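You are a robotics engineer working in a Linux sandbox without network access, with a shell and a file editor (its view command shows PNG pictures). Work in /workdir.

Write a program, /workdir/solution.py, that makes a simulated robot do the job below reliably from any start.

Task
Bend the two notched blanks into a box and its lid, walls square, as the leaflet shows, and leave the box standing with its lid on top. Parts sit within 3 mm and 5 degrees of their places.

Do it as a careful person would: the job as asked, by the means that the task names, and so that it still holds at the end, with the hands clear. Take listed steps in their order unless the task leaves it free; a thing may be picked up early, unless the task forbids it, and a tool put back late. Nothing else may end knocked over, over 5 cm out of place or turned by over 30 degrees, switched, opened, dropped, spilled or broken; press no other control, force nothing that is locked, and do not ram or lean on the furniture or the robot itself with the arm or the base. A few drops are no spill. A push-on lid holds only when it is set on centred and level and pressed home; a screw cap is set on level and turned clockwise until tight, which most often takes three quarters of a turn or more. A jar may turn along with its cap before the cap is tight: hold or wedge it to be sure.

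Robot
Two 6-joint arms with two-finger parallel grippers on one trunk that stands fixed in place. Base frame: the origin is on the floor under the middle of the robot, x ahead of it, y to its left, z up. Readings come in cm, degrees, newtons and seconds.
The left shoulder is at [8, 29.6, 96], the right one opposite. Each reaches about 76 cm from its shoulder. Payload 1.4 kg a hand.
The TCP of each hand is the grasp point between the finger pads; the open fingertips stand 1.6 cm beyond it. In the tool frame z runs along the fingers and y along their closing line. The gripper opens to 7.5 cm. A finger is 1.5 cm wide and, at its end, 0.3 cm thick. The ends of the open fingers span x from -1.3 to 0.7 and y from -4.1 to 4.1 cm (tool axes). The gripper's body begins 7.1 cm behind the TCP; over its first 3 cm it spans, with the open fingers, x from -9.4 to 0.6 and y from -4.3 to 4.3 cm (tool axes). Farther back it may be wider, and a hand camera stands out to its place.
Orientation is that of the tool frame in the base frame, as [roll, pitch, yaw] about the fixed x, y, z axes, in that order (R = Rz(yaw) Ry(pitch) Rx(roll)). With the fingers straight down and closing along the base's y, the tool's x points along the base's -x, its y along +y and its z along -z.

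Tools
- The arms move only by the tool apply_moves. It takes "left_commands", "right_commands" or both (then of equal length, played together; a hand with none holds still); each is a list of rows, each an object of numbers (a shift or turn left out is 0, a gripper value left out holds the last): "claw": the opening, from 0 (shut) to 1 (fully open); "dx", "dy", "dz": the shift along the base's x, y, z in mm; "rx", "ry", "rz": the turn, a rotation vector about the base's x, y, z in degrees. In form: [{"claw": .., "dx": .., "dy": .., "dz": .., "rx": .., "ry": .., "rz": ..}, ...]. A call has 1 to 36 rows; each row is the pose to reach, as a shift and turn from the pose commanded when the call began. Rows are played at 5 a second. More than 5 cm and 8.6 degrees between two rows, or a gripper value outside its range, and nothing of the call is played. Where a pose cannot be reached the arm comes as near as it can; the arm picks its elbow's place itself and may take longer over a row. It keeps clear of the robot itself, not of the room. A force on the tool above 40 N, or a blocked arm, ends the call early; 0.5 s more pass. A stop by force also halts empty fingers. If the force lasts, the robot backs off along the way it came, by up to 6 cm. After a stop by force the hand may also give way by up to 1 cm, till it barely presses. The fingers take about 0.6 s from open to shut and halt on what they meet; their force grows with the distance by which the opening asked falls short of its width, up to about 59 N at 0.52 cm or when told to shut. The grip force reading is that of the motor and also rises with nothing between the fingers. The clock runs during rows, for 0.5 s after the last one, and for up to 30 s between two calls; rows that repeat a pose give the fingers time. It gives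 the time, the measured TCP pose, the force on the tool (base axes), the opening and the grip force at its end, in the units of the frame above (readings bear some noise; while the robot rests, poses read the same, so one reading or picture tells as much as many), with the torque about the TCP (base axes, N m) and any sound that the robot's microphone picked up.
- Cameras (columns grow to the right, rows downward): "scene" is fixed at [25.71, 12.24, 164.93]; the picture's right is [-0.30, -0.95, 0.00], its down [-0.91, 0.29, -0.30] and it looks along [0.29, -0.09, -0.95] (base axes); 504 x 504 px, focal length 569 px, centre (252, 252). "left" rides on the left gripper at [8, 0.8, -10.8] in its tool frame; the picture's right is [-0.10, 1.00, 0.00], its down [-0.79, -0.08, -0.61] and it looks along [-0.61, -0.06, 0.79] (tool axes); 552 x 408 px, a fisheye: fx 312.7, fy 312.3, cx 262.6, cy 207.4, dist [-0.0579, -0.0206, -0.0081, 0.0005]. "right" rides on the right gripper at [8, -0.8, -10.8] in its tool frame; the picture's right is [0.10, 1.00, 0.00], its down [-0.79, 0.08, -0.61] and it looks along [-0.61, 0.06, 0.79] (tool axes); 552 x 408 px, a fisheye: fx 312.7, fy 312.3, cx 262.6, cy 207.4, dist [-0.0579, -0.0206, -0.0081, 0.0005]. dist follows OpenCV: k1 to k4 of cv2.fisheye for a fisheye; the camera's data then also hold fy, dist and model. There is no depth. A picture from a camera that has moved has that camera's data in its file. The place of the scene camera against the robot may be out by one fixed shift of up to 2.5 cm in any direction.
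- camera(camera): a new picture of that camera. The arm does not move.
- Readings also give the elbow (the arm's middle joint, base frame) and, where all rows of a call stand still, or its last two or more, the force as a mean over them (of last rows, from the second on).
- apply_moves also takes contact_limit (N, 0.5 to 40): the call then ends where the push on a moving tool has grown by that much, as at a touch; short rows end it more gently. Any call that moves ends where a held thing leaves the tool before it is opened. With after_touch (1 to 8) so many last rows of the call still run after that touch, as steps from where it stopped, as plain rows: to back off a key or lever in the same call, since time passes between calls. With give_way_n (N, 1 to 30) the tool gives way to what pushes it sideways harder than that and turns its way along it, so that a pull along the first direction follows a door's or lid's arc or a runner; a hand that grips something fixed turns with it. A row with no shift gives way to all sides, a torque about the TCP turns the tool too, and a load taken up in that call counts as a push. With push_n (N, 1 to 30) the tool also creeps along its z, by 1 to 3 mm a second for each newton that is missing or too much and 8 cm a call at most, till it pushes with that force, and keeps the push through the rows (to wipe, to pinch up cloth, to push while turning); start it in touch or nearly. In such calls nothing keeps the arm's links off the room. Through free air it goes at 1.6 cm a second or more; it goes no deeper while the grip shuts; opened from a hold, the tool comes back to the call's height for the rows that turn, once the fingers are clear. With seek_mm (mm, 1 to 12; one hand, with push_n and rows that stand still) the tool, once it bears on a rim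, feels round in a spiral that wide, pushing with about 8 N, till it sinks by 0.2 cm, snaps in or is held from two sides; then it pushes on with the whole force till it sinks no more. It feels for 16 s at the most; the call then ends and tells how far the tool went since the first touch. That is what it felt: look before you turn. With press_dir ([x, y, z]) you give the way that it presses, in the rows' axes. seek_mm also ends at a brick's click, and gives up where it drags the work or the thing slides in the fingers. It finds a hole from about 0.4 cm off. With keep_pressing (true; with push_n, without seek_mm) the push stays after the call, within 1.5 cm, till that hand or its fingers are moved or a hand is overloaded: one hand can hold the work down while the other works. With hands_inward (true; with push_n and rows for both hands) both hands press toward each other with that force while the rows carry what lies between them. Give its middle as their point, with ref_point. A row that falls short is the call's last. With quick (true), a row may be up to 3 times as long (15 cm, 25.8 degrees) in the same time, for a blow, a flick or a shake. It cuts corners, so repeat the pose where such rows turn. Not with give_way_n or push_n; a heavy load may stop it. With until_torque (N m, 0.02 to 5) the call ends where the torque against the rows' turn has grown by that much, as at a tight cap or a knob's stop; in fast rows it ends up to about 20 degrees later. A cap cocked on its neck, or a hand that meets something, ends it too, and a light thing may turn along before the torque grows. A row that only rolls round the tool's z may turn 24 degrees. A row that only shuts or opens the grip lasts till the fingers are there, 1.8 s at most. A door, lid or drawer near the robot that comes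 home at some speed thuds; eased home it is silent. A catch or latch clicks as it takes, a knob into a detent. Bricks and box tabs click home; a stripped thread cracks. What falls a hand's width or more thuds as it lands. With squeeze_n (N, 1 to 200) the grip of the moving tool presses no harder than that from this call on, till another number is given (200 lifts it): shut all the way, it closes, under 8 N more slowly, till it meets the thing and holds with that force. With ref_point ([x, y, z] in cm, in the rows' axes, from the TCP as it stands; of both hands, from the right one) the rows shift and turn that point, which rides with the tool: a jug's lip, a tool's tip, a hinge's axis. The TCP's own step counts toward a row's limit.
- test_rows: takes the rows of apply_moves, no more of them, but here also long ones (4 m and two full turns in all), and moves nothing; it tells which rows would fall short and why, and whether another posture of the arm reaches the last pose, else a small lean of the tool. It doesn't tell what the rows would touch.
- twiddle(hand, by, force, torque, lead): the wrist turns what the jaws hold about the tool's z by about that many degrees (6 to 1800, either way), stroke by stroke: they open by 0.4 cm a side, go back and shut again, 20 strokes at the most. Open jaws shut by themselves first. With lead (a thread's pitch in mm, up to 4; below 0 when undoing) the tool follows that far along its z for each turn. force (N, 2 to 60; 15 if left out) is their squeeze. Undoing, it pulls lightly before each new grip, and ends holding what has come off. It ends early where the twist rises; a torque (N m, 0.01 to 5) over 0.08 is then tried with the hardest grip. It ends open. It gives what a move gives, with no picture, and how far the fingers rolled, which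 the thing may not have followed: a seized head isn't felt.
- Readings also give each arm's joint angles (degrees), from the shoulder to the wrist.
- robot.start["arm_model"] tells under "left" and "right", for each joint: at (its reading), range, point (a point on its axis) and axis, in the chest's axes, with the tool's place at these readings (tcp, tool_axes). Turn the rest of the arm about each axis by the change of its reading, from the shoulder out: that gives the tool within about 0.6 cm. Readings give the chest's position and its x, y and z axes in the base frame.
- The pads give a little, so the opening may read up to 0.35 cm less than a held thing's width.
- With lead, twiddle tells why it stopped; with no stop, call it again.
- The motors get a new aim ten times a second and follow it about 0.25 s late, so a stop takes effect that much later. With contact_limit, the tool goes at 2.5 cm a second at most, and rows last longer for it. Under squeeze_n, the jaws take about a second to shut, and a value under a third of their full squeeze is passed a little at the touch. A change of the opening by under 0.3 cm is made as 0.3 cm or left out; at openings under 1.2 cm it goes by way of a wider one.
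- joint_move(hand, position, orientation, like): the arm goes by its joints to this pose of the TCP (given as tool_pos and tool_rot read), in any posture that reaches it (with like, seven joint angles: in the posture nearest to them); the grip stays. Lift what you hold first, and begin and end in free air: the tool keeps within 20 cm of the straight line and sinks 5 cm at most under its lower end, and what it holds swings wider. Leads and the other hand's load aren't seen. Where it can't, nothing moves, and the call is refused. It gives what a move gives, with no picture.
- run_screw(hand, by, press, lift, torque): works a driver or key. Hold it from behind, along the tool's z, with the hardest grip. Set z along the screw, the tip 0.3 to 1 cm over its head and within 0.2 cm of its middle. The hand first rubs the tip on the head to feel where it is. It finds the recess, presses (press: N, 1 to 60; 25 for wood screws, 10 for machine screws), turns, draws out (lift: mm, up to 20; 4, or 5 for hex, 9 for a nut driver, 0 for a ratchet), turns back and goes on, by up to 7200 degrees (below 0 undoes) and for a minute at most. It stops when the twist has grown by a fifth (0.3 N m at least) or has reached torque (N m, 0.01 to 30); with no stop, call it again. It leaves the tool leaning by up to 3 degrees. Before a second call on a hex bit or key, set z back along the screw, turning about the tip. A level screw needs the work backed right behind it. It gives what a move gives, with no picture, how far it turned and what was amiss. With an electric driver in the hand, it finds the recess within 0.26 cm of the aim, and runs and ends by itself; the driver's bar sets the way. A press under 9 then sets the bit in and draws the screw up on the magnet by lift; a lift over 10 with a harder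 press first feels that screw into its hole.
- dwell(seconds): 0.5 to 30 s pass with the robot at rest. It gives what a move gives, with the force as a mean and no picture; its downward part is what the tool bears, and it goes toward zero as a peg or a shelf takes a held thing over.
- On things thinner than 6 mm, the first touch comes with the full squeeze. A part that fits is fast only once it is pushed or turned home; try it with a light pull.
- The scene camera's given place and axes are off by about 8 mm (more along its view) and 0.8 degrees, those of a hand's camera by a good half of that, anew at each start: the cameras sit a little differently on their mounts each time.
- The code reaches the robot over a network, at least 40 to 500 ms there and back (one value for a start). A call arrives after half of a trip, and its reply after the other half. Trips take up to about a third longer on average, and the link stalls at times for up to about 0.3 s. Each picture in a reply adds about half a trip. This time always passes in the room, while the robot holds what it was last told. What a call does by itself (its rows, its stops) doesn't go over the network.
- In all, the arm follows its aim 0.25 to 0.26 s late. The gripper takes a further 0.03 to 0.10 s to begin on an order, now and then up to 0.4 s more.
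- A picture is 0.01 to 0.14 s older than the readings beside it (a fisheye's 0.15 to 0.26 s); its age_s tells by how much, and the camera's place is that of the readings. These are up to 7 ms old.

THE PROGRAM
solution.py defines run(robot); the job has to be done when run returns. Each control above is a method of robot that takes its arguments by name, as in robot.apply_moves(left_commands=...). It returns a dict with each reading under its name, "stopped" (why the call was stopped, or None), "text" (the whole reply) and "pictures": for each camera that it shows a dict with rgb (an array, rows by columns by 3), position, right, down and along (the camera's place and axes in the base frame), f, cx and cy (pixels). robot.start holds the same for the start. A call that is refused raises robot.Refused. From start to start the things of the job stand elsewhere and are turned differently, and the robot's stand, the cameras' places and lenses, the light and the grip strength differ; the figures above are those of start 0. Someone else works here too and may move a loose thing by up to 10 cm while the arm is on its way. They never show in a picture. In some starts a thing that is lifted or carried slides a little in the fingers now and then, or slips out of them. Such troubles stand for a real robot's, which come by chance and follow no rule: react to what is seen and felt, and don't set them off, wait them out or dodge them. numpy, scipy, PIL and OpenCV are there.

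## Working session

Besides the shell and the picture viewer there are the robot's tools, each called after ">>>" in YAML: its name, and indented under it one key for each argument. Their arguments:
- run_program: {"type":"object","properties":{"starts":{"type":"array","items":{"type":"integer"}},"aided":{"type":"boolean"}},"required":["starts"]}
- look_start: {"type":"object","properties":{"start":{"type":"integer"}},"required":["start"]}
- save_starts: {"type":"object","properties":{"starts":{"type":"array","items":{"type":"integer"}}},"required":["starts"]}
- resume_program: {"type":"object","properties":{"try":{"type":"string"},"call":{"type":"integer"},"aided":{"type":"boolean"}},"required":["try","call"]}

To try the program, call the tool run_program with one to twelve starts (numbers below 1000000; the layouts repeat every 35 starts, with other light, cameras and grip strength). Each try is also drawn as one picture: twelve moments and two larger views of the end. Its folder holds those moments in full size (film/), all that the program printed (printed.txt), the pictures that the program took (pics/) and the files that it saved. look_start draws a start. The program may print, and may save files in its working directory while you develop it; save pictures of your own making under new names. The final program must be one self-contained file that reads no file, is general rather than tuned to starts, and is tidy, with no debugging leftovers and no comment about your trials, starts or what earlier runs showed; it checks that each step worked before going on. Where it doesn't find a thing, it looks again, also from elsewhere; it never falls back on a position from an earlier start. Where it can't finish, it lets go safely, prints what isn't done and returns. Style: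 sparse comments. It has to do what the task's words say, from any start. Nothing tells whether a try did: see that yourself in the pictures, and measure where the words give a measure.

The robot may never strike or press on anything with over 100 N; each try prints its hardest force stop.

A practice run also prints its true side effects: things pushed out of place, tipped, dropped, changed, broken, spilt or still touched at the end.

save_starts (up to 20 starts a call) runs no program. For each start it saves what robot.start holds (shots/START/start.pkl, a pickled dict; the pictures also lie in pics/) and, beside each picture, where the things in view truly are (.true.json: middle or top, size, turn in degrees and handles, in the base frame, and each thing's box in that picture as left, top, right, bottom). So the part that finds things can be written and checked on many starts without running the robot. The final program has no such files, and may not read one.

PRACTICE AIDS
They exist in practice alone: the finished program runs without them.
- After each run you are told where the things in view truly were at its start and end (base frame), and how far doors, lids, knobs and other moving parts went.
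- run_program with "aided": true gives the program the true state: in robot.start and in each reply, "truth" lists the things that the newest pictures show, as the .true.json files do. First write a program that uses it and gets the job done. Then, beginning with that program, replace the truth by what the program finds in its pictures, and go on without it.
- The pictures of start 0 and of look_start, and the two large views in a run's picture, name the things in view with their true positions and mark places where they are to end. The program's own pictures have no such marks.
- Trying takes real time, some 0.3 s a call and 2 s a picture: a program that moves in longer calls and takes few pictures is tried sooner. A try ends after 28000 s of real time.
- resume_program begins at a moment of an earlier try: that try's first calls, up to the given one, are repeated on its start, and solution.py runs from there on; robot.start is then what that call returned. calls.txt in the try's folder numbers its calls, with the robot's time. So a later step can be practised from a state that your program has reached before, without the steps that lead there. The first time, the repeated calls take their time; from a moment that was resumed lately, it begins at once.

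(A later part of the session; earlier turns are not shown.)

```bash
cd /workdir; cat src/e_world.py
```

```text
# ---------------------------------------------------------------- what is where

JOINT_ERROR = vec(1.0, 1.4, 1.6, 3.0, 1.7, 2.7)
LOCAL_ERROR = vec(0.4, 0.4, 0.3, 0.1, 0.1, 0.13)


def hand_spheres(gap):
    """Centres and radii in the tool frame; the fingers come first."""
    rows = [(x, s * (gap / 2 + y), z, 0.05 * (1.5 - z)) for z in (1.5, 0.5, -0.7, -2, -3.8, -5.8) for s in (-1, 1)
            for x, y in np.linspace(*finger_corners(z), 3)]
    rows += [(x, y, -8.4, 2.0) for x in (-0.8, -4.4, -8.1) for y in (-3.3, 0, 3.3)]
    rows += [(-4.4, 0, z, 3.3) for z in (-11.5, -14.5, -17.5)]
    rows += [(1.5, 0, -12, 1.2), (4.5, 0, -12, 1.2), (8.7, 0, -11.7, 2.6)]
    return np.array(rows)[:, :3], np.array(rows)[:, 3]


FINGERS = slice(0, 36)


def arm_spheres(arm, q, gap, load=None):
    T, points, axes = arm.chain(q)
    centres, radii = hand_spheres(gap)
    if load is not None:
        centres, radii = np.vstack([centres, apply(load.seat, load.hull())]), np.r_[radii, np.full(64, 0.5)]
    shoulder, elbow, wrist, motor = (points[..., i, :] for i in (1, 2, 3, 4))
    links = [motor, motor + 2.2 * unit(motor - apply(T, (-4.4, 0, -16.7))), wrist, (motor + wrist) / 2]
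    links += [wrist + t * (elbow - wrist) for t in (0.2, 0.4, 0.6, 0.8, 1)] + [(shoulder + elbow) / 2]
    return np.concatenate([apply(T, centres), np.stack(links, -2)], -2), np.r_[radii, 3.6, 3.6, 4.3, 3.6, 3.8, 3.8, 3.8, 4, 5, 4.5]


def apart(a, b):
    """The least distance between two sets of spheres, for each set in the stack `a`."""
    d = cdist(a[0].reshape(-1, 3), b[0]).reshape(a[0].shape[:-1] + (-1,))
    return (d - a[1][:, None] - b[1]).min((-1, -2))


def distance(P, solids):
    d = np.full(P.shape[:-1], 99.0)
    for T, half in solids:
        q = np.abs((P - T[:3, 3]) @ T[:3, :3]) - half
        d = np.minimum(d, norm(np.maximum(q, 0)) + np.minimum(q.max(-1), 0))
    return d


def sheet_solids(tray, but=None):
    return [(frame(c, np.stack([unit(a), unit(b), unit(np.cross(a, b))], 1)), vec(norm(a), norm(b), SHEET / 2))
            for i, (c, a, b) in enumerate(placed(tray.pose, tray.plates(tray.angles))) if i - 1 != but]


def block_solid(tray):
    return tray.block @ shift(z=-tray.block_height / 2 - 0.05), vec(tray.reach[0] - 0.1, tray.reach[1] - 0.1, tray.block_height / 2)


class World:
    """The parts' poses and the arms' errors, kept by one Kalman filter."""

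    def __init__(self, rig):
        self.rig, self.rng = rig, np.random.default_rng(1)
        self.box, self.lid = self.trays = Tray("box", 14.0, 5.4, 3.6, 4.4), Tray("lid", 14.4, 5.8, 2.2, 3.0)
        self.slot = {rig.left: 0, rig.right: 12, self.box: 24, self.lid: 34}
        self.spread = np.diag(np.r_[JOINT_ERROR, LOCAL_ERROR, JOINT_ERROR, LOCAL_ERROR, np.ones(20)] ** 2)
        for tray in self.trays:
            self.forget(self.part(tray, 6, 4), 0.1)
        self.baulk = self.bare = None

    @property
    def known(self):
        return [tray for tray in self.trays if tray.seat is not None]

    @property
    def bench(self):
        return np.mean([tray.block[2, 3] - tray.block_height - SHEET / 2 for tray in self.known] or [76])

    @property
    def covered(self):
        """Whether the lid lies over the box."""
        both = len(self.known) == 2 and self.lid.holder is None and self.box.holder is None
        return both and norm((self.lid.pose - self.box.pose)[:2, 3]) < 2

    def load(self, arm):
        return next((tray for tray in self.trays if tray.holder is arm), None)

    def part(self, tray, first=0, count=10):
        return np.arange(count) + self.slot[tray] + first

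    def forget(self, i, doubt):
        self.spread[i, :] = self.spread[:, i] = 0
        self.spread[i, i] = np.square(doubt)

    def loosen(self, tray, tilt=0.0, yaw=0.0, xy=0.0, z=0.0):
        i = self.part(tray, 0, 6)
        self.spread[i, i] += vec(tilt, tilt, yaw, xy, xy, z) ** 2

    def place(self, tray, T, tilt, yaw, xy, z):
        tray.pose = T
        self.forget(self.part(tray, 0, 6), vec(tilt, tilt, yaw, xy, xy, z))

    def hand_over(self, tray, arm):
        """From now on the tray rides in this hand, or with None rests where it is."""
        T = tray.pose
        tray.vacated, tray.holder = tray.block, arm
        self.place(tray, T, 2, 2, 0.5, 0.5)
        for flap in LONG:
            self.swing(tray, flap, 90, 1)

    def swing(self, tray, flap, angle, doubt):
        tray.angles[flap] = np.clip(angle, 0, 92)
        self.forget(self.part(tray, 6 + flap, 1), doubt)

    def unsettle(self, arm, fresh=False):
        """Under a changing load the joints' play shifts the hand unread."""
        i = self.part(arm, 6, 6)
        if fresh:
            arm.local = np.zeros(6)
            self.forget(i, LOCAL_ERROR)
        else:
            self.spread[i, i] += vec(0.7, 0.7, 0.7, 0.3, 0.3, 0.3) ** 2

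    def flap_doubt(self, tray):
        return np.sqrt(np.diag(self.spread)[self.part(tray, 6, 4)])

    def picture(self, camera):
        return View(self.rig.robot.camera(camera=camera)["pictures"][camera])

    def view(self, arm):
        """A new picture of this hand's camera, posed in the true frame, with the robot masked out."""
        view = self.picture(arm.side)
        arm.reading = view.pose @ inv(arm.given_mount)
        d, i = between(arm.seen_at, arm.reading), self.part(arm, 6, 6)
        lasting = np.exp(-norm(d[3:]) / 12 - norm(d[:3]) / 35)
        arm.seen_at, arm.local = arm.reading, arm.local * lasting
        self.spread[i, :] *= lasting
        self.spread[:, i] *= lasting
        self.spread[i, i] += (1 - lasting ** 2) * LOCAL_ERROR ** 2
        view.pose = arm.pose @ arm.mount
        view.hide([apply(inv(arm.mount), P) for P in gripper_pieces(arm.gap)], 3)
        other = self.rig.other(arm)
        centres, radii = arm_spheres(other, other.joints, other.gap)
        balls = centres[FINGERS.stop:, None] + radii[FINGERS.stop:, None, None] * unit(cuboid((-1, 1), (-1, 1), (-1, 1)))
        view.hide([apply(inv(view.pose), P) for P in [apply(other.pose, P) for P in gripper_pieces(other.gap)] + list(balls)], 6)
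        return view

    def screens(self, tray):
        """Whatever else may hide this tray's edges."""
        plates = [p for other in self.known for p in placed(other.block, other.block_plates())]
        return plates + [p for other in self.known if other is not tray for p in placed(other.pose, other.plates(other.angles))]

    def relative(self, arm, tray):
        """How the filter's state changes the tray as this arm's hand sees it."""
        H, origin = np.zeros((10, len(self.spread))), tray.pose[:3, 3]
        H[:, self.part(tray)] = np.eye(10)
        for each, sign in [(arm, -1)] + [(tray.holder, 1)] * (tray.holder is not None):
            T, points, axes = each.chain(each.joints)
            points, axes = np.vstack([points] + [T[:3, 3]] * 3), np.vstack([axes, np.eye(3)])
            H[:6, self.part(each, 0, 9)] += sign * np.c_[axes, np.radians(np.cross(axes, origin - points))].T
            H[3:6, self.part(each, 9, 3)] += sign * np.eye(3)
        return H

    def doubt(self, arm, tray):
        H = self.relative(arm, tray)
        return float(np.sqrt(np.trace((H @ self.spread @ H.T)[3:6, 3:6])))

    def match(self, arm, view, tray):
        """The best fit of the tray's edges to this view, within the doubt about its pose."""
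        view.pose = arm.pose @ arm.mount
        H, others = self.relative(arm, tray), self.screens(tray)
        S = H @ self.spread @ H.T + 1e-6 * np.eye(10)
        fits = [fit_tray(view, tray, S, others, x) for x in [np.zeros(10)] + rough_fits(view, tray, S, others)]
        if self.flap_doubt(tray).max() > 4:
            x = swung_flaps(view, tray, max(fits).change, self.flap_doubt(tray), others)
            fits.append(fit_tray(view, tray, S, others, x, (3, 2, 2, 1.5)))
        return max(fits), H, S

    def observe(self, arm, view, tray, least=0.0):
        """Corrects the state by the tray's edges in this view; tells whether they were found."""
        fit, H, S = self.match(arm, view, tray)
        keep(side=arm.side, name=tray.name, cam=view.pose, T=tray.pose, angles=tray.angles, S=S, x=fit.change, others=self.screens(tray), share=fit.share, count=fit.count, hidden=cv2.imencode('.png', view.clear_to)[1])  # dev
        note('  see', arm.side[0], tray.name, int(100 * fit.share), fit.count, 'chi', round(fit.change @ inv(S) @ fit.change), fit.change[:6].round(1).tolist(), (tray.angles + fit.change[6:]).round().astype(int).tolist())  # dev
        if fit.share < max(least, 0.62 if tray.angles[LONG].min() > 80 else 0.72) or fit.count < 40 or fit.change @ inv(S) @ fit.change > 80:
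            return False
        gain = self.spread @ H.T @ inv(S)
        self.spread = self.spread - gain @ (S - inv(inv(S) + fit.information)) @ gain.T
        self.spread = (self.spread + self.spread.T) / 2
        d = gain @ fit.change
        for each in self.known:
            each.pose, each.angles = nudge(each.pose, d[self.part(each)]), np.minimum(each.angles + d[self.part(each, 6, 4)], 92)
        for each in self.rig.arms:
            each.offsets, each.local = each.offsets + d[self.part(each, 0, 6)], each.local + d[self.part(each, 6, 6)]
        return True

    def look(self, arm, tray):
        return self.observe(arm, self.view(arm), tray)

    def choose(self, arm, view, tray, poses, doubts, least, merit=0.0):
        """Puts the tray at the one of these poses that fits the view best, if that fits well."""
        before, merits = (tray.seat, self.spread.copy()), []
        for T in poses:
            self.place(tray, T, *doubts)
            fit = self.match(arm, view, tray)[0]
            merits.append(fit.merit * (fit.share >= least))
        if max(merits, default=0) > max(merit, 0):
            self.place(tray, poses[np.argmax(merits)], *doubts)
            if self.observe(arm, view, tray, least):
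                return True
        tray.seat, self.spread = before
        return False

    def is_bare_block(self, view, T):
        """Whether this outline is that of an emptied block, which is warmer in colour than tin."""
        if all(tray.vacated is None or norm((tray.vacated - T)[:2, 3]) > 3 for tray in self.trays):
            return False
        top, around = (np.median(sample(view.warmth, view.project(apply(T, cuboid((-x, x), (-y, y), (z, z))))))
                       for x, y, z in ((5, 1.5, 0), (16, 12, self.bench - T[2, 3])))
        return around - top < 0.22

    def find(self, arm, view, tray):
        """Searches the whole view for the tray; tells whether it is there."""
        view.pose, bench = arm.pose @ arm.mount, self.bench
        if tray.vacated is None:
            poses = search(view, tray, bench + tray.block_height)
        else:
            tops = search(view, tray, bench + tray.wall) + search(view, tray, bench + tray.block_height + 1)
            sides = [tray.rim_up] if tray.side_known else [False, True]
            poses = [T @ tray.face(side) for T in tops if not self.is_bare_block(view, T) for side in sides]
            edgewise = Tray(tray.name, 2 * tray.reach[FAR], tray.wall, 2 * tray.reach[LEFT], 0)
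            edgewise.angles = tray.angles
            poses += [T @ way @ shift(0, -tray.wall / 2, -tray.reach[LEFT]) @ turn(x=90)
                      for T in search(view, edgewise, bench + edgewise.wall) for way in BOTH_WAYS]
        if tray.seat is not None:
            poses = [T @ BOTH_WAYS[int(T[:3, 0] @ tray.pose[:3, 0] < 0 and tray.vacated is None)] for T in poses]
            poses = [T for T in poses if norm((T - tray.pose)[:2, 3]) < (16 if tray.vacated is None else 45)]
        if tray is self.box and self.lid.seat is not None and self.lid.holder is None:
            poses = [T for T in poses if norm((T - self.lid.pose)[:2, 3]) > 3]
        return self.choose(arm, view, tray, poses, (0.2 if tray.vacated is None else 8, 4, 2, 2), 0.78)

    def find_baulk(self, views):
        """The front foot of the dark timber behind the blanks; tells whether it was seen."""
        x, yaw, y = np.meshgrid(np.arange(40, 80, 0.25), np.arange(-10, 10.1, 1), np.arange(-22, 30, 1.0), indexing="ij")
        x, scores = x - y * np.tan(np.radians(yaw)), []
        for view in views:
            u = [view.project(np.stack([x + dx, y, 0 * y + self.bench], -1)) for dx in (-0.7, 0.7, 4)]
            before, foot, face = (sample(np.log(view.grey + 10), v) for v in u)
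            seen = np.all([view.shows(v) for v in u], 0)
            scores.append((np.clip(before - np.maximum(foot, face), 0, 1) * seen).sum(-1) / (seen.sum(-1) + 6))
        k = np.unravel_index(np.sum(scores, 0).argmax(), x.shape[:2])
        note('baulk', np.array([s[k] for s in scores]), float(x[k][22]), float(yaw[k][0]))  # dev
        if max(score[k] for score in scores) > 0.25:
            self.baulk = shift(x[k][22] - 0.5, 0, self.bench) @ turn(z=yaw[k][0])
        return self.baulk is not None

    def find_room(self, views):
        """A map of how far each place on the bench is from anything that doesn't look like bare bench."""
        P = np.stack(np.meshgrid(np.arange(10, 70, 0.5), np.arange(-40, 50, 0.5), [self.bench], indexing="ij"), -1)[:, :, 0]
        off = distance(P, [block_solid(tray) for tray in self.known])
        bare = (off < 4) | (self.bare is not None and self.bare > 0)
        for view in views:
            u = view.project(P)
            seen = view.shows(u)
            around = seen & (off > 3) & (off < 9)
            if around.sum() > 200:
                light, warmth = np.log(sample(view.grey, u) + 10), sample(view.warmth, u)
                bare |= seen & (np.abs(light - np.median(light[around])) < 0.28) & (np.abs(warmth - np.median(warmth[around])) < 0.13)
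        bare = cv2.medianBlur(bare.astype("u1"), 3)
        self.bare = cv2.distanceTransform(np.pad(bare[1:-1, 1:-1], 1), cv2.DIST_L2, 5) / 2

    def bareness(self, P):
        return sample(self.bare, (P[..., 1::-1] - (-40, 10)) * 2, 1, 0)

    def margin(self, P):
        """How far these points are from anything else on the bench."""
        return np.minimum(self.bareness(P), distance(P, self.solids([tray for tray in self.known if tray.holder])))

    def solids(self, but=()):
        fixed = []
        if self.baulk is not None:
            fixed += [(self.baulk @ shift(15, 0, 4.5), vec(15, 70, 4.5)),
                      (self.baulk @ shift(1.6, 0, 9) @ turn(y=16) @ shift(10, 0, 15), vec(10, 70, 15))]
        for tray in self.known:
            fixed += [block_solid(tray)] * (tray not in but or tray.vacated is not None) + sheet_solids(tray) * (tray not in but)
        return fixed

    def room(self, spheres, touched=None, carried=None):
        """The free distance around an arm; its fingers may be at the `touched` tray."""
        P, radii = spheres
        d = np.minimum(distance(P, self.solids((touched, carried))), P[..., 2] - self.bench - np.where(radii > 1, 1.0, -0.8))
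        if touched is not None and touched.holder is None:
            body = P[..., FINGERS.stop:, :]
            d[..., FINGERS.stop:] = np.minimum(d[..., FINGERS.stop:], distance(body, sheet_solids(touched) + [block_solid(touched)]))
        return (d - radii).min(-1)
```

```bash
cd /workdir; cat src/f_plan.py
```

```text
# ---------------------------------------------------------------- planning

FINGER_SKIN = np.array([(x, s * y, z) for z in np.r_[1.56:0:-0.25, -0.3:-3.6:-0.4] for s in (-1, 1)
                        for x, y in np.linspace(*finger_corners(z), int(3.2 - 1.1 * min(z, 1)))])
PUSHED_TO = (90, 62, 90, 62)  # the jaws finish the long walls
Touch = namedtuple("Touch", "angle lever hold stray")


class Push:
    """One or many fingertip strokes on a flap. A row of `form` holds the tool's lean about x and y, its yaw,
    how far it turns with the flap, and the touching point's place from the hinge and along it."""

    def __init__(self, tray, flap, form):
        self.tray, self.flap, self.form = tray, flap, form
        self.bias, self.reached = np.zeros(3), tray.angles[flap]
        x, y, yaw, self.follow, self.radius, self.along = form.T
        self.R = (turn(x, y) @ turn(z=yaw) @ DOWN)[..., :3, :3]
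        ends = FINGER_SKIN[FINGER_SKIN[:, 2] > TIP]
        low = np.exp(-self.axes(30)[2] @ self.turned(30) @ (ends - TIP_MIDDLE).T / 0.15)
        self.tip = low @ ends / low.sum(-1, keepdims=True)

    def axes(self, angle):
        way, face = (v[self.flap] for v in self.tray.axes(np.full(4, angle)))
        return np.stack([way, HINGE[self.flap % 2], face])

    def turned(self, angle):
        return rot(HINGE[self.flap] * (self.follow * angle)[..., None]) @ self.R

    def touch(self, r, u, h, tilt=5, slack=0.2):
        """From the fingers' points in the flap's axes: the lowest height over the flap; the lever of that touch,
        should the hand tilt so far toward the hinge; and how far the fingers can slide before they slip off."""
        wall, span = self.tray.wall, self.tray.span[self.flap]
        h = np.where((r > -0.15) & (r < wall + 0.1) & (np.abs(u) < span + 0.1), h, 9)
        lever = np.take_along_axis(r, (h + np.radians(tilt) * r).argmin(-1)[..., None], -1)[..., 0]
        hold = np.where(h < h.min(-1, keepdims=True) + slack, np.minimum(wall - r, span - np.abs(u)), -1).max(-1)
        return h.min(-1), np.maximum(lever, 0.3 * wall), hold

    def contact(self, angle, tilt=5):
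        r, u, h = np.moveaxis(self.axes(angle) @ self.turned(angle) @ (FINGER_SKIN.T - self.tip[..., None]), -2, 0)
        return self.touch(r + self.radius[..., None], u + self.along[..., None], h, tilt)

    def pose(self, angle, off=0 * UP):
        place = np.stack([self.radius, self.along, SHEET / 2 - self.contact(angle)[0]], -1) + off
        tip = self.tray.reach[self.flap] * OUTWARD[self.flap] + place @ self.axes(angle)
        return self.tray.pose @ frame(tip, self.turned(angle)) @ frame(-self.tip)

    def normal(self, angle):
        return self.tray.pose[:3, :3] @ self.axes(min(angle, 90))[2]

    def needed(self, angle):
        return self.force_at(self.contact(angle)[1])

    def force_at(self, lever):
        return self.tray.torque[self.flap] / lever

    def progress(self, T):
        """The flap's angle under a tool at T, its lever and foothold, and how far the tip has strayed."""
        P = apply(inv(self.tray.pose) @ T, np.vstack([FINGER_SKIN, self.tip])) - self.tray.reach[self.flap] * OUTWARD[self.flap]
        polar = P @ OUTWARD[self.flap] - 1j * P[:, 2]
        on = (abs(polar) > 0.45 * self.tray.wall) & (abs(polar) < self.tray.wall + 0.2) & (abs(P @ HINGE[self.flap]) < self.tray.span[self.flap] + 0.2)
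        angle = max(np.degrees(np.angle(polar[on]).max(initial=-1)), self.reached - 5)
        r, u, h = self.axes(angle) @ P.T
        height, lever, hold = self.touch(r, u, h, slack=0.33)
        return Touch(angle, lever, hold if height < 0.4 else -1, vec(r[-1] - self.radius, u[-1] - self.along, 0))


def rate_pushes(world, arm, push):
    """The cost of each stroke, and the arm's spheres along it."""
    tray, flap = push.tray, push.flap
    others, costs, bodies = sheet_solids(tray, flap) + [block_solid(tray)], [], []
    for angle in np.linspace(0, PUSHED_TO[flap], 3):
        T, force, axes = push.pose(angle), np.minimum(push.needed(angle), 60), push.axes(angle) @ tray.pose[:3, :3].T
        q, room = arm.solve(T)
        lead, K = arm.yielding(q, -force[:, None] * axes[2]), axes @ arm.stiffness(q) @ axes.T
        room = np.minimum(room, np.minimum(q + lead - arm.limits[:, 0], arm.limits[:, 1] - q - lead).min(-1))
        spheres = arm_spheres(arm, q, 0)
        cost = (norm(lead) / 22) ** 2 + 4 * lack(room - 2, 10) + 6 * lack(world.room(spheres, tray) - 0.3, 1.8)
        cost += 2 * lack(distance(spheres[0][:, 6:FINGERS.stop], others).min(1) + 0.1, 0.5)
        cost += (K[:, :2, 2] / K[:, 2:, 2]) ** 2 @ vec(3, 1.5) * (1.3 - angle / 90)  # a wrong force makes the tip slide
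        cost += sum(0.4 * (tray.wall / push.contact(angle, tilt)[1]) ** 2 for tilt in (0, 8, 16))
        costs.append(cost + (force / 17) ** 2 + 12 * lack(push.contact(angle)[2], 0.35 + 0.2 * tray.wall))
        bodies.append(spheres[0])
    cost = (np.max(costs, 0) + np.mean(costs, 0)) / 2 + 0.3 * (push.along / 3) ** 2
    return cost, np.stack(bodies, 1), spheres[1]


def plan_pushes(world, arm, tray, flap):
    """Good strokes for each of five places along the flap, by random search and refinement."""
    rng, count = world.rng, 8000
    lean = 68 * rng.random(count) ** 0.6 * np.exp(2j * np.pi * rng.random(count))
    places = np.linspace(-1, 1, 5) * min(tray.span[flap] - 1.3, 4.5)
    forms = np.c_[lean.real, lean.imag, rng.uniform(-180, 180, count), rng.uniform(-0.1, 0.8, count),
                  tray.wall - rng.uniform(0.3, 1, count), rng.choice(places, count)]
    kept = []
    for scale in (1, 0.6, 0.3):
        push = Push(tray, flap, forms)
        forms = forms[np.min([arm.solve(push.pose(a))[1] for a in (0, PUSHED_TO[flap])], 0) > 1]
        if len(forms):
            cost, bodies, radii = rate_pushes(world, arm, Push(tray, flap, forms))
            best = [k for place in places for k in [k for k in np.argsort(cost) if forms[k, 5] == place][:16]]
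            kept += [(cost[k], forms[k], bodies[k], radii) for k in best]
            forms = np.repeat(forms[best], 15, 0)
            forms = forms + scale * vec(7, 7, 14, 0.12, 0.12, 0) * rng.standard_normal(forms.shape)
    return sorted(kept, key=lambda row: row[0])


def plan_fold(world, tray, flaps):
    """A stroke for each hand, on opposite flaps and in line, so that the two hold the blank for each other."""
    best, (left, right) = (60,), world.rig.arms
    for a, b in (flaps, flaps[::-1]):
        theirs = plan_pushes(world, right, tray, b)
        for cost, form, body, radii in plan_pushes(world, left, tray, a):
            some = [row for row in theirs if row[1][5] == form[5] and cost + row[0] < best[0]]
            if some:
                bodies = np.stack([row[2] for row in some])
                free = np.min([apart((bodies[:, k], radii), (body[k], radii)) for k in range(3)], 0)
                total = cost + np.array([row[0] for row in some]) + 5 * lack(free - 0.6, 2.5)
                if total.min() < best[0]:
                    best = (total.min(), {left: Push(tray, a, form), right: Push(tray, b, some[total.argmin()][1])})
                    why = (float(cost), float(some[total.argmin()][0]), float(free[total.argmin()]))  # dev
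    if len(best) == 1:
        raise Trouble(f"no clear way to bend the walls of the {tray.name}")
    note('plan', tray.name, np.array(why).round(1), *[f"{p.flap} {p.form.round(1).tolist()} N {p.needed(0):.0f}/{p.needed(PUSHED_TO[p.flap]):.0f} m {max([m for m in range(-12, 32, 2) if p.contact(PUSHED_TO[p.flap], m)[1] > 0.6 * tray.wall], default=-99)}" for p in best[1].values()])  # dev
    return best[1]


def rate_poses(world, arm, T, touched, limit=40):
    """The cost of poses of the open hand, by the joints' room and the arm's distance from things."""
    q, room = arm.solve(T)
    cost = 4 * lack(room - 2, 20)
    some = cost < limit
    cost[some] += 6 * lack(world.room(arm_spheres(arm, q[some], 7.5), touched) - 0.3, 1.8)
    return cost


def grips_on(tray, from_rim, depth, places=(-1, 0, 1), most_lean=40):
    """Grips across the long walls, in the tray's frame, and what each costs by itself."""
    x, lean, way = (v.ravel() for v in np.meshgrid(places, np.arange(-most_lean, most_lean + 1, 8), (0, 180)))
    grips = tray.face(from_rim) @ shift(x, 0, -depth) @ turn(y=lean) @ turn(z=way) @ DOWN @ frame(-TIP_MIDDLE)
    return grips, (lean / 35) ** 2 + (x / 4) ** 2


def rate_visits(world, arm, tray, poses, grips):
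    """The cost of coming down to each grip at each pose of the tray."""
    T = np.reshape(poses, (-1, 1, 4, 4)) @ grips
    return np.maximum(rate_poses(world, arm, T, tray), 4 * lack(arm.solve(shift(z=tray.wall + 2.5) @ T)[1] - 2, 20))


def cheapest(costs, what):
    if not np.size(costs) or np.min(costs) > 30:
        raise Trouble(f"no clear way to {what}")
    note('  cheapest', what, float(np.min(costs)))  # dev
    return np.unravel_index(np.argmin(costs), np.shape(costs))


def plan_visit(world, tray, grips, cost):
    """The empty hand and the one of these grips that are easiest."""
    costs = [cost + rate_visits(world, arm, tray, tray.pose, grips)[0] + 99 * (world.load(arm) is not None) for arm in world.rig.arms]
    i, k = cheapest(costs, f"reach the {tray.name}")
    return world.rig.arms[i], grips[k]


def plan_slewing(world, tray):
    """How to turn a block crosswise, or back home once its blank is folded: the hand, its grip, and a move sideways,
    a turn and another move sideways. Moved lengthwise, the blank would leave its block behind."""
    headings = vec(heading(tray.home)) if tray.folded else np.arange(70, 111, 10.0)
    turns = (np.r_[headings, headings + 180] - heading(tray.pose) + 180) % 360 - 180
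    before, by, after = (v.reshape(-1, 1) for v in np.meshgrid(np.arange(-6, 6.1, 1.5), turns[abs(turns) < 125], np.arange(-6, 6.1, 1.5)))
    part = np.arange(-1, 8) / 6
    ways = tray.pose @ shift(y=before * (part >= 0)) @ turn(z=by * np.clip(part, 0, 1)) @ shift(y=after * (part > 1))
    (x, y), goals, others = tray.reach[:2], ways[:, -1], world.solids([tray])
    foot = cuboid((-x, x), (-y, y), (-tray.block_height,) * 2)[::4]
    outline = np.vstack([tray.points(tray.angles)[::12], tray.hull()[::2], foot])
    cost = 6 * lack(distance(apply(ways[:, 1:], outline), others).min((1, 2)) - 0.2, 1.3)
    cost += 3 * lack(world.bareness(apply(goals, foot)), 2).mean(1) + ((before / 5) ** 2 + (after / 5) ** 2 + (by / 100) ** 2)[:, 0]
    if tray.folded:
        cost += (norm((goals - tray.home)[:, :2, 3]) / 2) ** 2
    else:
        hands = np.vstack([cuboid((s * (x + 1), s * (x + 3.5 + out)), (-y, y), (z, z))[::4]
                           for s in (-1, 1) for out, z in ((0, -tray.wall), (3, 1.5))])
        cost += 5 * lack(distance(apply(goals, hands), others).min(1) + 0.5, 3) + 4 * lack(world.bareness(apply(goals, hands)), 1.5).mean(1)
        cost += ((abs(heading(tray.pose) + by[:, 0]) - 90) / 22) ** 2
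    some = np.argsort(cost)[:150]
    grips, grip_cost = grips_on(tray, False, tray.grip_depth, (0,))
    costs = [cost[some, None] + grip_cost + 99 * (world.load(arm) is not None)
             + rate_visits(world, arm, tray, ways[some][:, [0, 1, 4, 7, 8]], grips).reshape(len(some), 5, -1).max(1) for arm in world.rig.arms]
    i, j, k = cheapest(costs, f"turn the block of the {tray.name}")
    note('slew', world.rig.arms[i].side, tray.name, float(before[some[j], 0]), float(by[some[j], 0]), float(after[some[j], 0]), float(cost[some[j]]))  # dev
    return world.rig.arms[i], grips[k], (shift(y=before[some[j], 0]), turn(z=by[some[j], 0]), shift(y=after[some[j], 0]))


def plan_tipping(world, tray):
    """For a tray on its side: the hand, its grip from floor to rim, and the tray's pose when leant over."""
    up = np.sign(tray.pose[2, 1])
    top, foot = shift(0, vec(up, -up) * tray.reach[LEFT], -tray.wall / 2)
    grips, cost = grips_on(tray, False, tray.grip_depth)
    grips = top @ turn(x=-90 * up) @ grips
    leant = shift(z=0.4 * tray.wall + 0.6) @ tray.pose @ foot @ turn(x=vec(-58, 58)) @ inv(foot)
    landing = apply(leant @ top, cuboid((-6, 6), (0, 2 * up), (0, 0))) * (1, 1, 0) + UP * world.bench
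    free = np.minimum(world.bareness(landing) + 1, distance(landing, world.solids([tray])))
    cost = cost + 8 * lack(np.maximum(free, 0), 3).max(-1)[:, None]
    costs = [cost + rate_visits(world, arm, tray, tray.pose, grips) + rate_poses(world, arm, leant[:, None] @ grips, tray)
             + 99 * (world.load(arm) is not None) for arm in world.rig.arms]
    i, j, k = cheapest(costs, f"tip the {tray.name} over")
    return world.rig.arms[i], grips[k], leant[j]


def standing(world, tray, rim_up):
    return shift(z=world.bench + SHEET / 2 + (0 if rim_up else tray.wall)) @ turn(x=180 * rim_up)


def rate_carrying(world, tray, goals):
    """The cost, by arm, goal and grip, of moving the tray with the same side up; and the grips."""
    if tray.holder is not None:
        grips = inv(tray.seat)[None]
        return [rate_visits(world, arm, tray, goals, grips) + 99 * (arm is not tray.holder) for arm in world.rig.arms], grips
    grips, cost = grips_on(tray, tray.rim_up, tray.grip_depth)
    return [cost + rate_visits(world, arm, tray, tray.pose, grips) + rate_visits(world, arm, tray, goals, grips) for arm in world.rig.arms], grips


def free_spots(world, tray, rim_up):
    """Poses in which the tray could stand on the bench, with their costs."""
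    x, y, yaw = (v.ravel() for v in np.meshgrid(np.arange(22, 60, 2.0), np.arange(-20, 42, 2.0), np.arange(-90, 90, 15)))
    spots = shift(x, y) @ turn(z=yaw) @ standing(world, tray, rim_up)
    cost = 6 * lack(world.margin(apply(spots, tray.hull()[::4])).min(-1) - 1.5, 5) + ((x - 38) / 25) ** 2 + ((y - 8) / 25) ** 2
    chosen = []
    for k in np.argsort(cost)[:3000]:
        if cost[k] < 8 and len(chosen) < 40 and all(np.hypot(x[k] - x[j], y[k] - y[j]) + abs(yaw[k] - yaw[j]) / 8 > 5 for j in chosen):
            chosen.append(k)
    return np.concatenate([spots[chosen], spots[chosen] @ turn(z=180)]), np.tile(cost[chosen], 2)


def plan_carrying(world, tray):
    """The hand, its grip, and a spot to stand the tray on, the same side up."""
    spots, cost = free_spots(world, tray, tray.rim_up)
    costs, grips = rate_carrying(world, tray, spots)
    i, j, k = cheapest(np.array(costs) + cost[:, None], f"set the {tray.name} down")
    return world.rig.arms[i], grips[k], spots[j]


def lid_seat(box_pose, box):
    return box_pose @ turn(x=180) @ shift(z=box.wall + SHEET / 2)


# The lid's way onto the box: its roll, pitch and yaw, and its low corner's offset and depth below the rim.
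APPROACH = ((12, 5, 1.5, 1, 6.5, -3), (12, 5, 1.5, 1.5, 3.5, -1.6), (12, 5, 1.5, 0.5, 0.5, -0.8))
ENTRY = ((12, 5, 1.5, 0.5, 0.5, 0.65), (12, 5, 1.5, -0.6, 0.4, 0.65), (12, 0, 1, -0.9, 0.2, 0.7), (12, 0, 0, -1, -0.6, 0.7),
         (0, 0, 0, -1, -1.1, 0.9))


def lid_way(lid, grip, side):
    """Those poses, from the lid's seat, with the low corner at the camera's end of the lid."""
    end = np.sign(apply(grip, (8, 0, -10.8))[0])
    corner = vec(end * lid.reach[FAR], side * lid.reach[LEFT], -lid.wall)
    roll, pitch, yaw, x, y, depth = np.array(APPROACH + ENTRY).T
    return shift(corner[0] + end * x, corner[1] + side * y, -depth) @ turn(-side * roll, end * pitch, -end * side * yaw) @ frame(-corner)


def rate_covering(world, box_poses):
    """The cost of putting the lid on, by arm, side of its low corner, pose of the box and grip; and the grips."""
    seats = lid_seat(box_poses, world.box)
    costs, grips = rate_carrying(world, world.lid, seats)
    ways = np.array([[lid_way(world.lid, grip, side)[[0, 2, -1]] @ grip for grip in grips] for side in (-1, 1)])
    hands = seats[:, None, None] @ ways[:, None]
    return np.array([cost + 4 * lack(arm.solve(hands)[1].min(-1) - 2, 15) for arm, cost in zip(world.rig.arms, costs)]), grips


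def plan_covering(world):
    """The hand, its grip on the lid, the way round that the lid goes on, and its poses on the way."""
    costs, grips = rate_covering(world, world.box.pose @ BOTH_WAYS)
    i, side, way, k = cheapest(costs, "carry the lid to the box")
    return world.rig.arms[i], grips[k], BOTH_WAYS[way], lid_way(world.lid, grips[k], 2 * side - 1)


def plan_turn(world, tray):
    """How one hand passes the tray to the other, which sets it down the other way up: the giver, its grip,
    the tray's pose at the meeting, the taker's grip, and the spot."""
    from_rim = tray.rim_up
    spots, spot_cost = free_spots(world, tray, not from_rim)
    if tray is world.box and len(spots):
        covering = rate_covering(world, spots)[0].min((0, 1, 3))
        spot_cost = spot_cost + np.tile(np.minimum(covering.reshape(2, -1).min(0), 10), 2)
    cheapest(spot_cost, f"set the {tray.name} down")
    gives, give_cost = grips_on(tray, from_rim, tray.grip_depth) if tray.holder is None else (inv(tray.seat)[None], np.zeros(1))
    takes, take_cost = grips_on(tray, not from_rim, tray.grip_depth, np.arange(-5, 5.1))
    rng, plans, costs = world.rng, [], []
    for giver in [tray.holder] if tray.holder else world.rig.arms:
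        taker = world.rig.other(giver)
        picking = give_cost + (0 if tray.holder else rate_visits(world, giver, tray, tray.pose, gives)[0])
        setting = take_cost + spot_cost[:, None] + rate_visits(world, taker, tray, spots, takes)
        g, t = (rng.choice(len(c), 60000, p=np.exp(c.min() - c) / np.exp(c.min() - c).sum()) for c in (picking / 1.5, setting.min(0) / 1.5))
        meet = frame(rng.uniform((26, -10, world.bench + 9), (46, 20, world.bench + 24), (60000, 3)), Rotation.random(60000, rng).as_matrix())
        for scale in (1, 0.5, 0.25):
            poses = meet @ gives[g], meet @ takes[t], meet @ takes[t] @ shift(z=-6)
            cost = picking[g] + setting.min(0)[t] + (meet[:, 2, 3] - world.bench) / 8
            cost += 2 * lack(np.maximum(world.margin(meet[:, :3, 3] * (1, 1, 0) + UP * world.bench), 0), 8)
            cost += sum(4 * lack(arm.solve(T)[1] - 2, 25) for arm, T in zip((giver, taker, taker), poses))
            some = np.argsort(cost)[:400]
            mine, theirs = (arm_spheres(arm, arm.solve(T[some])[0], 7.5) for arm, T in zip((giver, taker), poses))
            gap = np.array([apart((a, mine[1]), (b, theirs[1])) for a, b in zip(mine[0], theirs[0])])
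            cost = cost[some] + 8 * lack(gap - 0.8, 1.8) + sum(4 * lack(world.room(s, carried=tray) - 1, 3) for s in (mine, theirs))
            best = some[np.argsort(cost)[:40]]
            plans.append((giver, gives[g[best[0]]], meet[best[0]], takes[t[best[0]]], spots[setting[:, t[best[0]]].argmin()]))
            costs.append(cost.min())
            g, t = np.repeat(g[best], 60), np.repeat(t[best], 60)
            meet = nudge(np.repeat(meet[best], 60, 0), scale * vec(12, 12, 12, 3, 3, 3) * rng.standard_normal((2400, 6)))
    return plans[cheapest(costs, f"turn the {tray.name} over")[0]]
```

```bash
cd /workdir; sed -n 1,330p src/g_job.py
```

```text
# ---------------------------------------------------------------- the job

OUTLOOKS = ((35, 17, 93, 0), (38, 14, 90, 25), (33, 24, 95, 30), (40, 20, 95, -20), (29, 15, 92, -10), (36, 28, 91, -35))
GENTLE, FIRM = 14, 24  # newtons of grip; more than gentle bends the tall walls in, unless the block backs them
DRAG = 1.8  # newtons that slide a block, for each cm of its height


class Job:
    def __init__(self, robot):
        self.rig = Rig(robot)
        self.world = World(self.rig)
        self.left, self.right = self.rig.arms
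        self.box, self.lid = self.world.trays
        self.troubles = Trouble, robot.Refused

    def rest_pose(self, arm):
        return shift(30, arm.sign * 36, 95) @ turn(y=-12) @ DOWN

    def travel(self, arm, T, gap=None):
        """Moves through free air to T, by the shortest of a few routes that keeps clear."""
        world, other = self.world, self.rig.other(arm)
        theirs, start, width = arm_spheres(other, other.joints, other.gap), arm.pose, max(arm.gap, gap or 0)
        load = world.load(arm)
        if arm.solve(T)[1] < 0:
            raise Trouble(f"the {arm.side} hand cannot reach")

        def raised(T, height):
            back = unit(vec(*arm.points[0][:2], 0) - T[:3, 3] * vec(1, 1, 0))
            poses = [shift(*(UP * height + back * height * part)) @ T for part in (0.3, 0.7, 1.2)]
            return next((P for P in poses if arm.solve(P)[1] > 4), poses[0])

        def joints(stops):
            qs = [arm.solve(P)[0] for P in [start] + stops]
            return np.vstack([np.linspace(a, b, int(np.abs(b - a).max() / 4) + 3)[1:] for a, b in zip(qs, qs[1:])])

        rest, best = self.rest_pose(arm), None
        routes = [[T]] + [[raised(start, a), raised(T, b), T] for a, b in ((2, 2), (5, 2), (2, 5), (5, 5), (9, 9))]
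        routes += [[raised(start, h), rest, raised(T, h), T] for h in (3, 7)]
        for k, stops in enumerate(routes):
            q = joints(stops)
            spheres = arm_spheres(arm, q, width, load)
            free = np.minimum(world.room(spheres, carried=load), apart(spheres, theirs))
            ends = np.minimum(free[0] + 0.3 * norm(spheres[0][:, 0] - spheres[0][0, 0]), free[-1] + 0.3 * norm(spheres[0][:, 0] - spheres[0][-1, 0]))
            cost = 0.1 * k + 10 * np.maximum(np.minimum(ends - 0.2, 2.2) - free, 0).max() + 100 * (min(arm.solve(P)[1] for P in stops) < 1)
            if best is None or cost < best[0]:
                best = (cost, q, k, free.min())
        if best[0] > 3: note('  travel', arm.side, float(best[0]), best[2], float(best[3]))  # dev
        done = self.rig.move({arm: arm.aims(arm.chain(best[1])[0])}, gap=gap)
        if done and arm.adrift:
            arm.anchor()
        self.check_grip(arm)
        if not done:
            raise Trouble(f"the {arm.side} arm was stopped on its way")

    def park(self, *arms):
        for arm in arms:
            if arm.adrift or norm(between(arm.pose, self.rest_pose(arm))) > 6:
                self.travel(arm, self.rest_pose(arm))

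    def calibrate(self):
        """Finds each hand camera's true place on its gripper from the fingers in its picture."""
        mounts = {arm: [] for arm in self.rig.arms}
        for x, y, z, lean in ((33, 28, 93, 10), (36, 24, 89, 10), (31, 20, 88, 20), (39, 30, 88, 0), (34, 33, 88, 15)):
            todo = [arm for arm in mounts if len(mounts[arm]) < 2]
            if not todo:
                break
            self.rig.move({arm: [shift(x, arm.sign * y, z) @ turn(y=-lean) @ DOWN] for arm in todo}, step=3, gap=7.5)
            for arm in todo:
                view = self.world.picture(arm.side)
                arm.given_mount = inv(arm.reading) @ view.pose
                mount = find_mount(view, arm.given_mount, arm.gap)
                if mount is not None:
                    mounts[arm].append(between(arm.given_mount, mount))
        for arm, found in mounts.items():
            if not found:
                raise Trouble(f"the {arm.side} camera does not see its fingers")
            note('mount', *found)  # dev
            arm.mount = nudge(arm.given_mount, np.mean(found, 0))

    def survey(self):
        """Looks over the bench with the empty hands until each part that lies there has been seen twice."""
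        world, taken = self.world, []
        arms = [arm for arm in self.rig.arms if world.load(arm) is None]
        seen = {tray: 0 for tray in world.trays if tray.holder is None}
        for k, (x, y, z, yaw) in enumerate(OUTLOOKS):
            for arm in arms:
                inward = 0 if len(arms) == 2 else 12
                self.travel(arm, shift(x, 4 + arm.sign * (y - inward), z) @ turn(z=-arm.sign * yaw) @ turn(y=-12) @ DOWN, 0)
            views = {arm: world.view(arm) for arm in arms}
            for tray in seen:
                if tray.seat is not None and not k:
                    world.loosen(tray, yaw=2, xy=0.5)
                if k == 2 and not seen[tray] and tray.vacated is None and tray.angles.max() > 10:
                    for flap, angle in enumerate(tray.angles):
                        world.swing(tray, flap, angle, 20)
                for arm in arms[::1 if tray is self.box else -1]:
                    if tray is self.box and world.covered:
                        world.observe(arm, views[arm], tray, 0.75)
                        seen[tray] = 2 * (seen[self.lid] > 0)
                    elif tray.seat is not None and world.observe(arm, views[arm], tray, 0.7):
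                        seen[tray] += 1
                    elif seen[tray] < 2 and (k or tray.seat is None) and world.find(arm, views[arm], tray):
                        seen[tray] = 1
            for arm in arms:
                views[arm].pose = arm.pose @ arm.mount
            taken += views.values()
            if k and min(seen.values(), default=2) >= 2 and (world.baulk is not None or world.find_baulk(taken)):
                return world.find_room(taken)
        raise Trouble("not found: " + (" and ".join(tray.name for tray in seen if seen[tray] < 2) or "the timber behind the blanks"))

    def hover(self, tray, poses_of, gap=0.0, away=UP):
        """Brings the hands to just short of the poses that `poses_of` gives for the tray, and looks."""
        world, missed = self.world, 0
        for _ in range(5):
            goals = {arm: frame(away * min(1.2 + 2 * world.doubt(arm, tray), 5)) @ T for arm, T in poses_of().items()}
            for arm, T in goals.items():
                self.travel(arm, T, gap)
            ahead = {arm: between(arm.pose, T)[3:] for arm, T in poses_of().items()}
            world.loosen(tray, yaw=0.3, xy=0.05)
            if not any([world.look(arm, tray) for arm in goals]):
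                missed += 1
                world.loosen(tray, yaw=3, xy=0.6)
                if missed == 2:
                    break
            elif all(norm(between(arm.pose, T)[3:] - ahead[arm]) < 0.4 for arm, T in poses_of().items()):
                return
        raise Trouble(f"lost sight of the {tray.name}")

    def press(self, pushes, angles, forces, rows=3):
        """Aims each fingertip at its flap's angle, with a force that leans a little toward the hinge."""
        return self.rig.move({arm: [arm.aims(push.pose(angles[arm], push.bias), -forces[arm] * push.normal(angles[arm] + 5), push.tip)]
                              for arm, push in pushes.items()}, rows=rows)

    def follow(self, tray, pushes):
        """Looks while the hands press, and tells how each one touches its flap."""
        world = self.world
        world.loosen(tray, yaw=0.5, xy=0.1)
        for arm, push in pushes.items():
            world.swing(tray, push.flap, push.progress(arm.pose).angle, 8)
            world.unsettle(arm)
        for arm in pushes:
            world.look(arm, tray)
        touches = {arm: push.progress(arm.pose) for arm, push in pushes.items()}
        for arm, t in touches.items(): note('   ', arm.side[0], 'at', float(t.angle), 'r', float(t.lever), 'hold', float(t.hold), t.stray[:2].round(1), 'F', (pushes[arm].axes(t.angle) @ (arm.force @ tray.pose[:3, :3])).round(), '|', told(tray) if arm is self.right else tray.angles.round())  # dev
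        return touches

    def stroke(self, tray, pushes):
        """Bends two flaps on in steps, as long as both fingertips stay in place. Tells whether they got there."""
        angle = {arm: tray.angles[push.flap] for arm, push in pushes.items()}
        force = {arm: min(0.7 * push.needed(angle[arm]), 20) for arm, push in pushes.items()}
        goal, slipped, done = dict(angle), [], False
        for arm, push in pushes.items():
            push.bias, push.reached = push.bias / 2, angle[arm]
            arm.slide(push.pose(angle[arm], 0.4 * UP))
            arm.settle(push.pose(angle[arm], 0.4 * UP))
        self.rig.move({arm: [arm.aims(push.pose(angle[arm], -0.25 * UP))] for arm, push in pushes.items()}, rows=3)
        for step in range(20):
            if not self.press(pushes, goal, force, rows=3 if step else 5):
                break
            touches, strayed, stride = self.follow(tray, pushes), False, 14
            for arm, push in pushes.items():
                touch, normal = touches[arm], push.normal(touches[arm].angle)
                felt, needed = arm.force @ normal, push.force_at(touch.lever)
                slipped += [arm] * int(touch.hold < 0)
                strayed |= touch.hold < 0.2 or needed > min(1.6 * push.needed(touch.angle), 36) or felt > 35
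                push.bias = np.clip(push.bias - 0.6 * np.clip(touch.stray - np.clip(touch.stray, -0.08, 0.08), -0.6, 0.6), -1, 1)
                more = np.clip(0.5 * np.radians(goal[arm] - touch.angle) * touch.lever * (normal @ arm.stiffness(arm.joints) @ normal), -3, 3)
                if not step or touch.angle < min(angle[arm] + 3, goal[arm] - 5):
                    more, stride = max(more, 2, 0.2 * force[arm] * (not step)), 9
                force[arm] += min(more, 1.5 * needed + 3 - felt, 33 - felt)
                angle[arm] = touch.angle
                if felt > 0.7 * needed:
                    push.reached = max(push.reached, touch.angle)
            behind = [angle[arm] for arm, push in pushes.items() if angle[arm] < min(PUSHED_TO[push.flap] - 5, 74)]
            done = not behind and not slipped
            if done or strayed:
                break
            goal = {arm: max(min(min(behind) + stride, PUSHED_TO[push.flap] + 2), angle[arm]) for arm, push in pushes.items()}
        home = done and all(push.flap in ENDS for push in pushes.values())
        if home:
            self.press_home(pushes, force, touches)
            angle = {arm: touch.angle for arm, touch in self.follow(tray, pushes).items()}
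            done = home = min(angle.values()) > 76
        self.let_up(pushes, angle, slipped)
        for arm, push in pushes.items():
            self.world.swing(tray, push.flap, *((91, 2.5) if home else (angle[arm], 20 if slipped else 7)))
            self.world.unsettle(arm, fresh=True)
        self.world.loosen(tray, yaw=2, xy=0.4)
        return done

    def let_up(self, pushes, angles, slipped):
        """Takes the fingers off the flaps; one that has slipped off backs out along itself, so as not to lift the blank."""
        paths = {}
        for arm, push in pushes.items():
            off, up = (-arm.pose[:3, 2],) * 2 if arm in slipped else (push.normal(angles[arm]), UP)
            paths[arm] = arm.aims(frame([0 * UP, 1.8 * off, 1.8 * off, 1.5 * off + 0.7 * push.tray.wall * up]) @ arm.pose)
        self.rig.move(paths, rows=4)

    def press_home(self, pushes, force, touches):
        """Presses both end walls against the block, with more than the force that bends them."""
        wanted = {arm: min(1.2 * push.force_at(touches[arm].lever) + 4, 21) for arm, push in pushes.items()}
        self.press(pushes, dict.fromkeys(pushes, 90), force, rows=4)
        for _ in range(7):
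            short = {arm: wanted[arm] - arm.force @ push.normal(90) for arm, push in pushes.items()}
            note('    home', [round(float(v)) for v in wanted.values()], [round(float(v)) for v in short.values()], told(pushes[self.left].tray))  # dev
            extra = {arm: arm.yielding(arm.joints, -np.clip(short[arm] + 1, 0, 3) * push.normal(93), push.tip) for arm, push in pushes.items()}
            if max(short.values()) < 0.5 or not self.rig.move({arm: [arm.chain(arm.solve(arm.aim)[0] + extra[arm])[0]] for arm in pushes}, rows=2):
                break

    def fold(self, tray, flaps):
        for strokes in range(6):
            if strokes % 3 == 0:
                pushes = plan_fold(self.world, tray, flaps)
                self.park(*pushes)
            self.hover(tray, lambda: {arm: push.pose(tray.angles[push.flap]) for arm, push in pushes.items()})
            done = self.stroke(tray, pushes)
            note('  bent', done, told(tray), tray.angles.round(), *[p.bias[:2] for p in pushes.values()])  # dev
            if done:
                return
        raise Trouble(f"the walls of the {tray.name} did not bend")

    def straddle(self, arm, tray, grip):
        """Brings the open jaws over the tray."""
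        axis = 1 + np.abs(grip[1:3, 2]).argmax()
        away = -np.sign(grip[axis, 2]) * tray.pose[:3, axis]
        self.hover(tray, lambda: {arm: frame(away * tray.grip_depth) @ tray.pose @ grip}, 7.5, away)
        before = frame(away * (tray.grip_depth + 0.5)) @ tray.pose @ grip
        arm.slide(before)
        arm.settle(before)
        if not arm.slide(tray.pose @ grip, 0.6) or between(arm.pose, tray.pose @ grip)[3:] @ away < -0.8:
            arm.slide(before)
            raise Trouble(f"the fingers met the {tray.name}")
        arm.settle(tray.pose @ grip, 0.12, 1)

    def withdraw(self, arm, tray):
        """Opens the jaws and backs out past the tray's walls."""
        arm.jaws(7.5)
        way = tray.pose[:3, 2]
        arm.slide(frame(-np.sign(way @ arm.pose[:3, 2]) * way * (tray.wall + 1.5)) @ arm.pose)

    def squeeze(self, tray):
        """Presses the long walls square between the jaws. Both fingers have to meet their walls at once,
        and bear down on them while they slant, or the blank rolls off its block."""
        world, slants = self.world, np.radians(np.clip(tray.angles[LONG], 45, 90))
        depths = np.arange(0.5, min(tray.wall, 3), 0.05)
        out = np.minimum(depths[:, None] / np.tan(slants), tray.wall * np.cos(slants))
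        k = np.flatnonzero(out.sum(1) < 7.4 - 2 * tray.reach[LEFT])[-1]
        arm, grip = plan_visit(world, tray, *grips_on(tray, False, depths[-1] - 0.3, np.arange(-5, 5.1), 24))
        grip = shift(0, (out[k, 0] - out[k, 1]) / 2, -apply(grip, FINGER_SKIN)[:, 2].min() - depths[k] + 0.2) @ grip
        lead = shift(y=0.25 * np.sign(out[k, 0] - out[k, 1]) * (tray.angles[LONG].max() > 84), z=-min(1.3, depths[-1] - depths[k] + 0.4))
        self.park(self.rig.other(arm))
        self.straddle(arm, tray, grip)
        self.rig.move({arm: [tray.pose @ lead @ inv(tray.pose) @ arm.aim]}, rows=3)
        note('  bear', float(depths[k]), out[k], arm.force, told(tray))  # dev
        arm.jaws(0)
        square = abs(arm.gap - 2 * tray.reach[LEFT]) < 0.16
        note('  squeezed', round(100 * arm.gap), self.rig.state[arm.side + '_finger_force'], arm.force, told(tray))  # dev
        self.withdraw(arm, tray)
        world.loosen(tray, yaw=2, xy=0.3)
        for flap in LONG:
            world.swing(tray, flap, *((90, 2) if square else (tray.angles[flap] + 10, 15)))
        world.look(arm, tray)
        if not square:
            self.survey()
        return square

    def slew(self, tray):
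        """Takes blank and block between the jaws and turns them on the bench."""
        arm, grip, moves = plan_slewing(self.world, tray)
        self.park(self.rig.other(arm))
        self.clasp(arm, tray, grip, FIRM)
        held = inv(tray.pose) @ arm.pose
        for move in moves:
            if not np.allclose(move, np.eye(4)):
                goal, drag = tray.pose @ move, DRAG * tray.block_height * np.sign(move[1, 3]) * tray.pose[:3, 1]
                self.rig.move({arm: arm.aims(line(arm.pose, goal @ held, 0.6), drag)})
                reached = inv(goal) @ arm.pose @ inv(held)
                tray.pose = goal @ shift(y=reached[1, 3]) @ turn(z=heading(reached))
                arm.slide(tray.pose @ held)
                arm.settle(tray.pose @ held, 0.1, 2)
                note('  slewed', between(np.eye(4), reached), arm.force, arm.gap, tray.pose[:2, 3], told(tray))  # dev
        self.withdraw(arm, tray)
        self.world.loosen(tray, yaw=4, xy=0.5, z=0.1)
        if not self.world.look(arm, tray):
            self.survey()
        note('  slewn', tray.pose[:3, 3], heading(tray.pose), told(tray))  # dev

    # ---- carrying

    def check_grip(self, arm):
        """Notices a tray that has slipped out, or has turned in the fingers; that one is laid down."""
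        tray = self.world.load(arm)
        if tray is None or arm.gap > 2 * tray.reach[LEFT] - 0.8:
            return
        self.world.hand_over(tray, None)
        tray.side_known = False
        if arm.gap > 1:
            self.lay_down(arm, tray)
        arm.jaws(7.5)
        raise Trouble(f"the {tray.name} slipped in the {arm.side} hand")

    def lay_down(self, arm, tray):
        """Lowers whatever is in the hand until the bench bears it, at the nearest free spot."""
        world = self.world
        tray.pose = shift(z=50) @ tray.pose
        spots, cost = free_spots(world, tray, False)
        hands = shift(z=8) @ spots @ turn(y=-10) @ DOWN
        costs = cost + rate_poses(world, arm, hands, None) + norm((hands - arm.pose)[:, :2, 3]) / 10
        self.travel(arm, hands[costs.argmin()])
        self.lower(arm, 7 + tray.wall)
        tray.pose = spots[costs.argmin()]
        arm.jaws(7.5)
        arm.slide(shift(z=7) @ arm.pose)

    def see_grip(self, arm):
        """Measures how the tray sits in the fingers, where it may have slid or swung; tells whether it was seen."""
        world = self.world
        tray, view = world.load(arm), world.view(arm)
        world.loosen(tray, 2, 2, 0.25, 0.25)
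        fit = world.match(arm, view, tray)[0]
        swung = arm.pose @ turn(y=np.arange(-60, 61, 12)) @ tray.seat if fit.share < 0.75 else []
        return world.choose(arm, view, tray, swung, (5, 5, 0.8, 0.8), 0.7, 1.3 * fit.merit + 5) or world.observe(arm, view, tray)

    def clasp(self, arm, tray, grip, force):
        self.straddle(arm, tray, grip)
        arm.jaws(0, force)
        note('  grasp', round(arm.gap * 100), self.rig.state[arm.side + '_finger_force'], arm.force, told(tray))  # dev
        if not -0.18 < arm.gap - 2 * tray.reach[LEFT] < 0.7:
```

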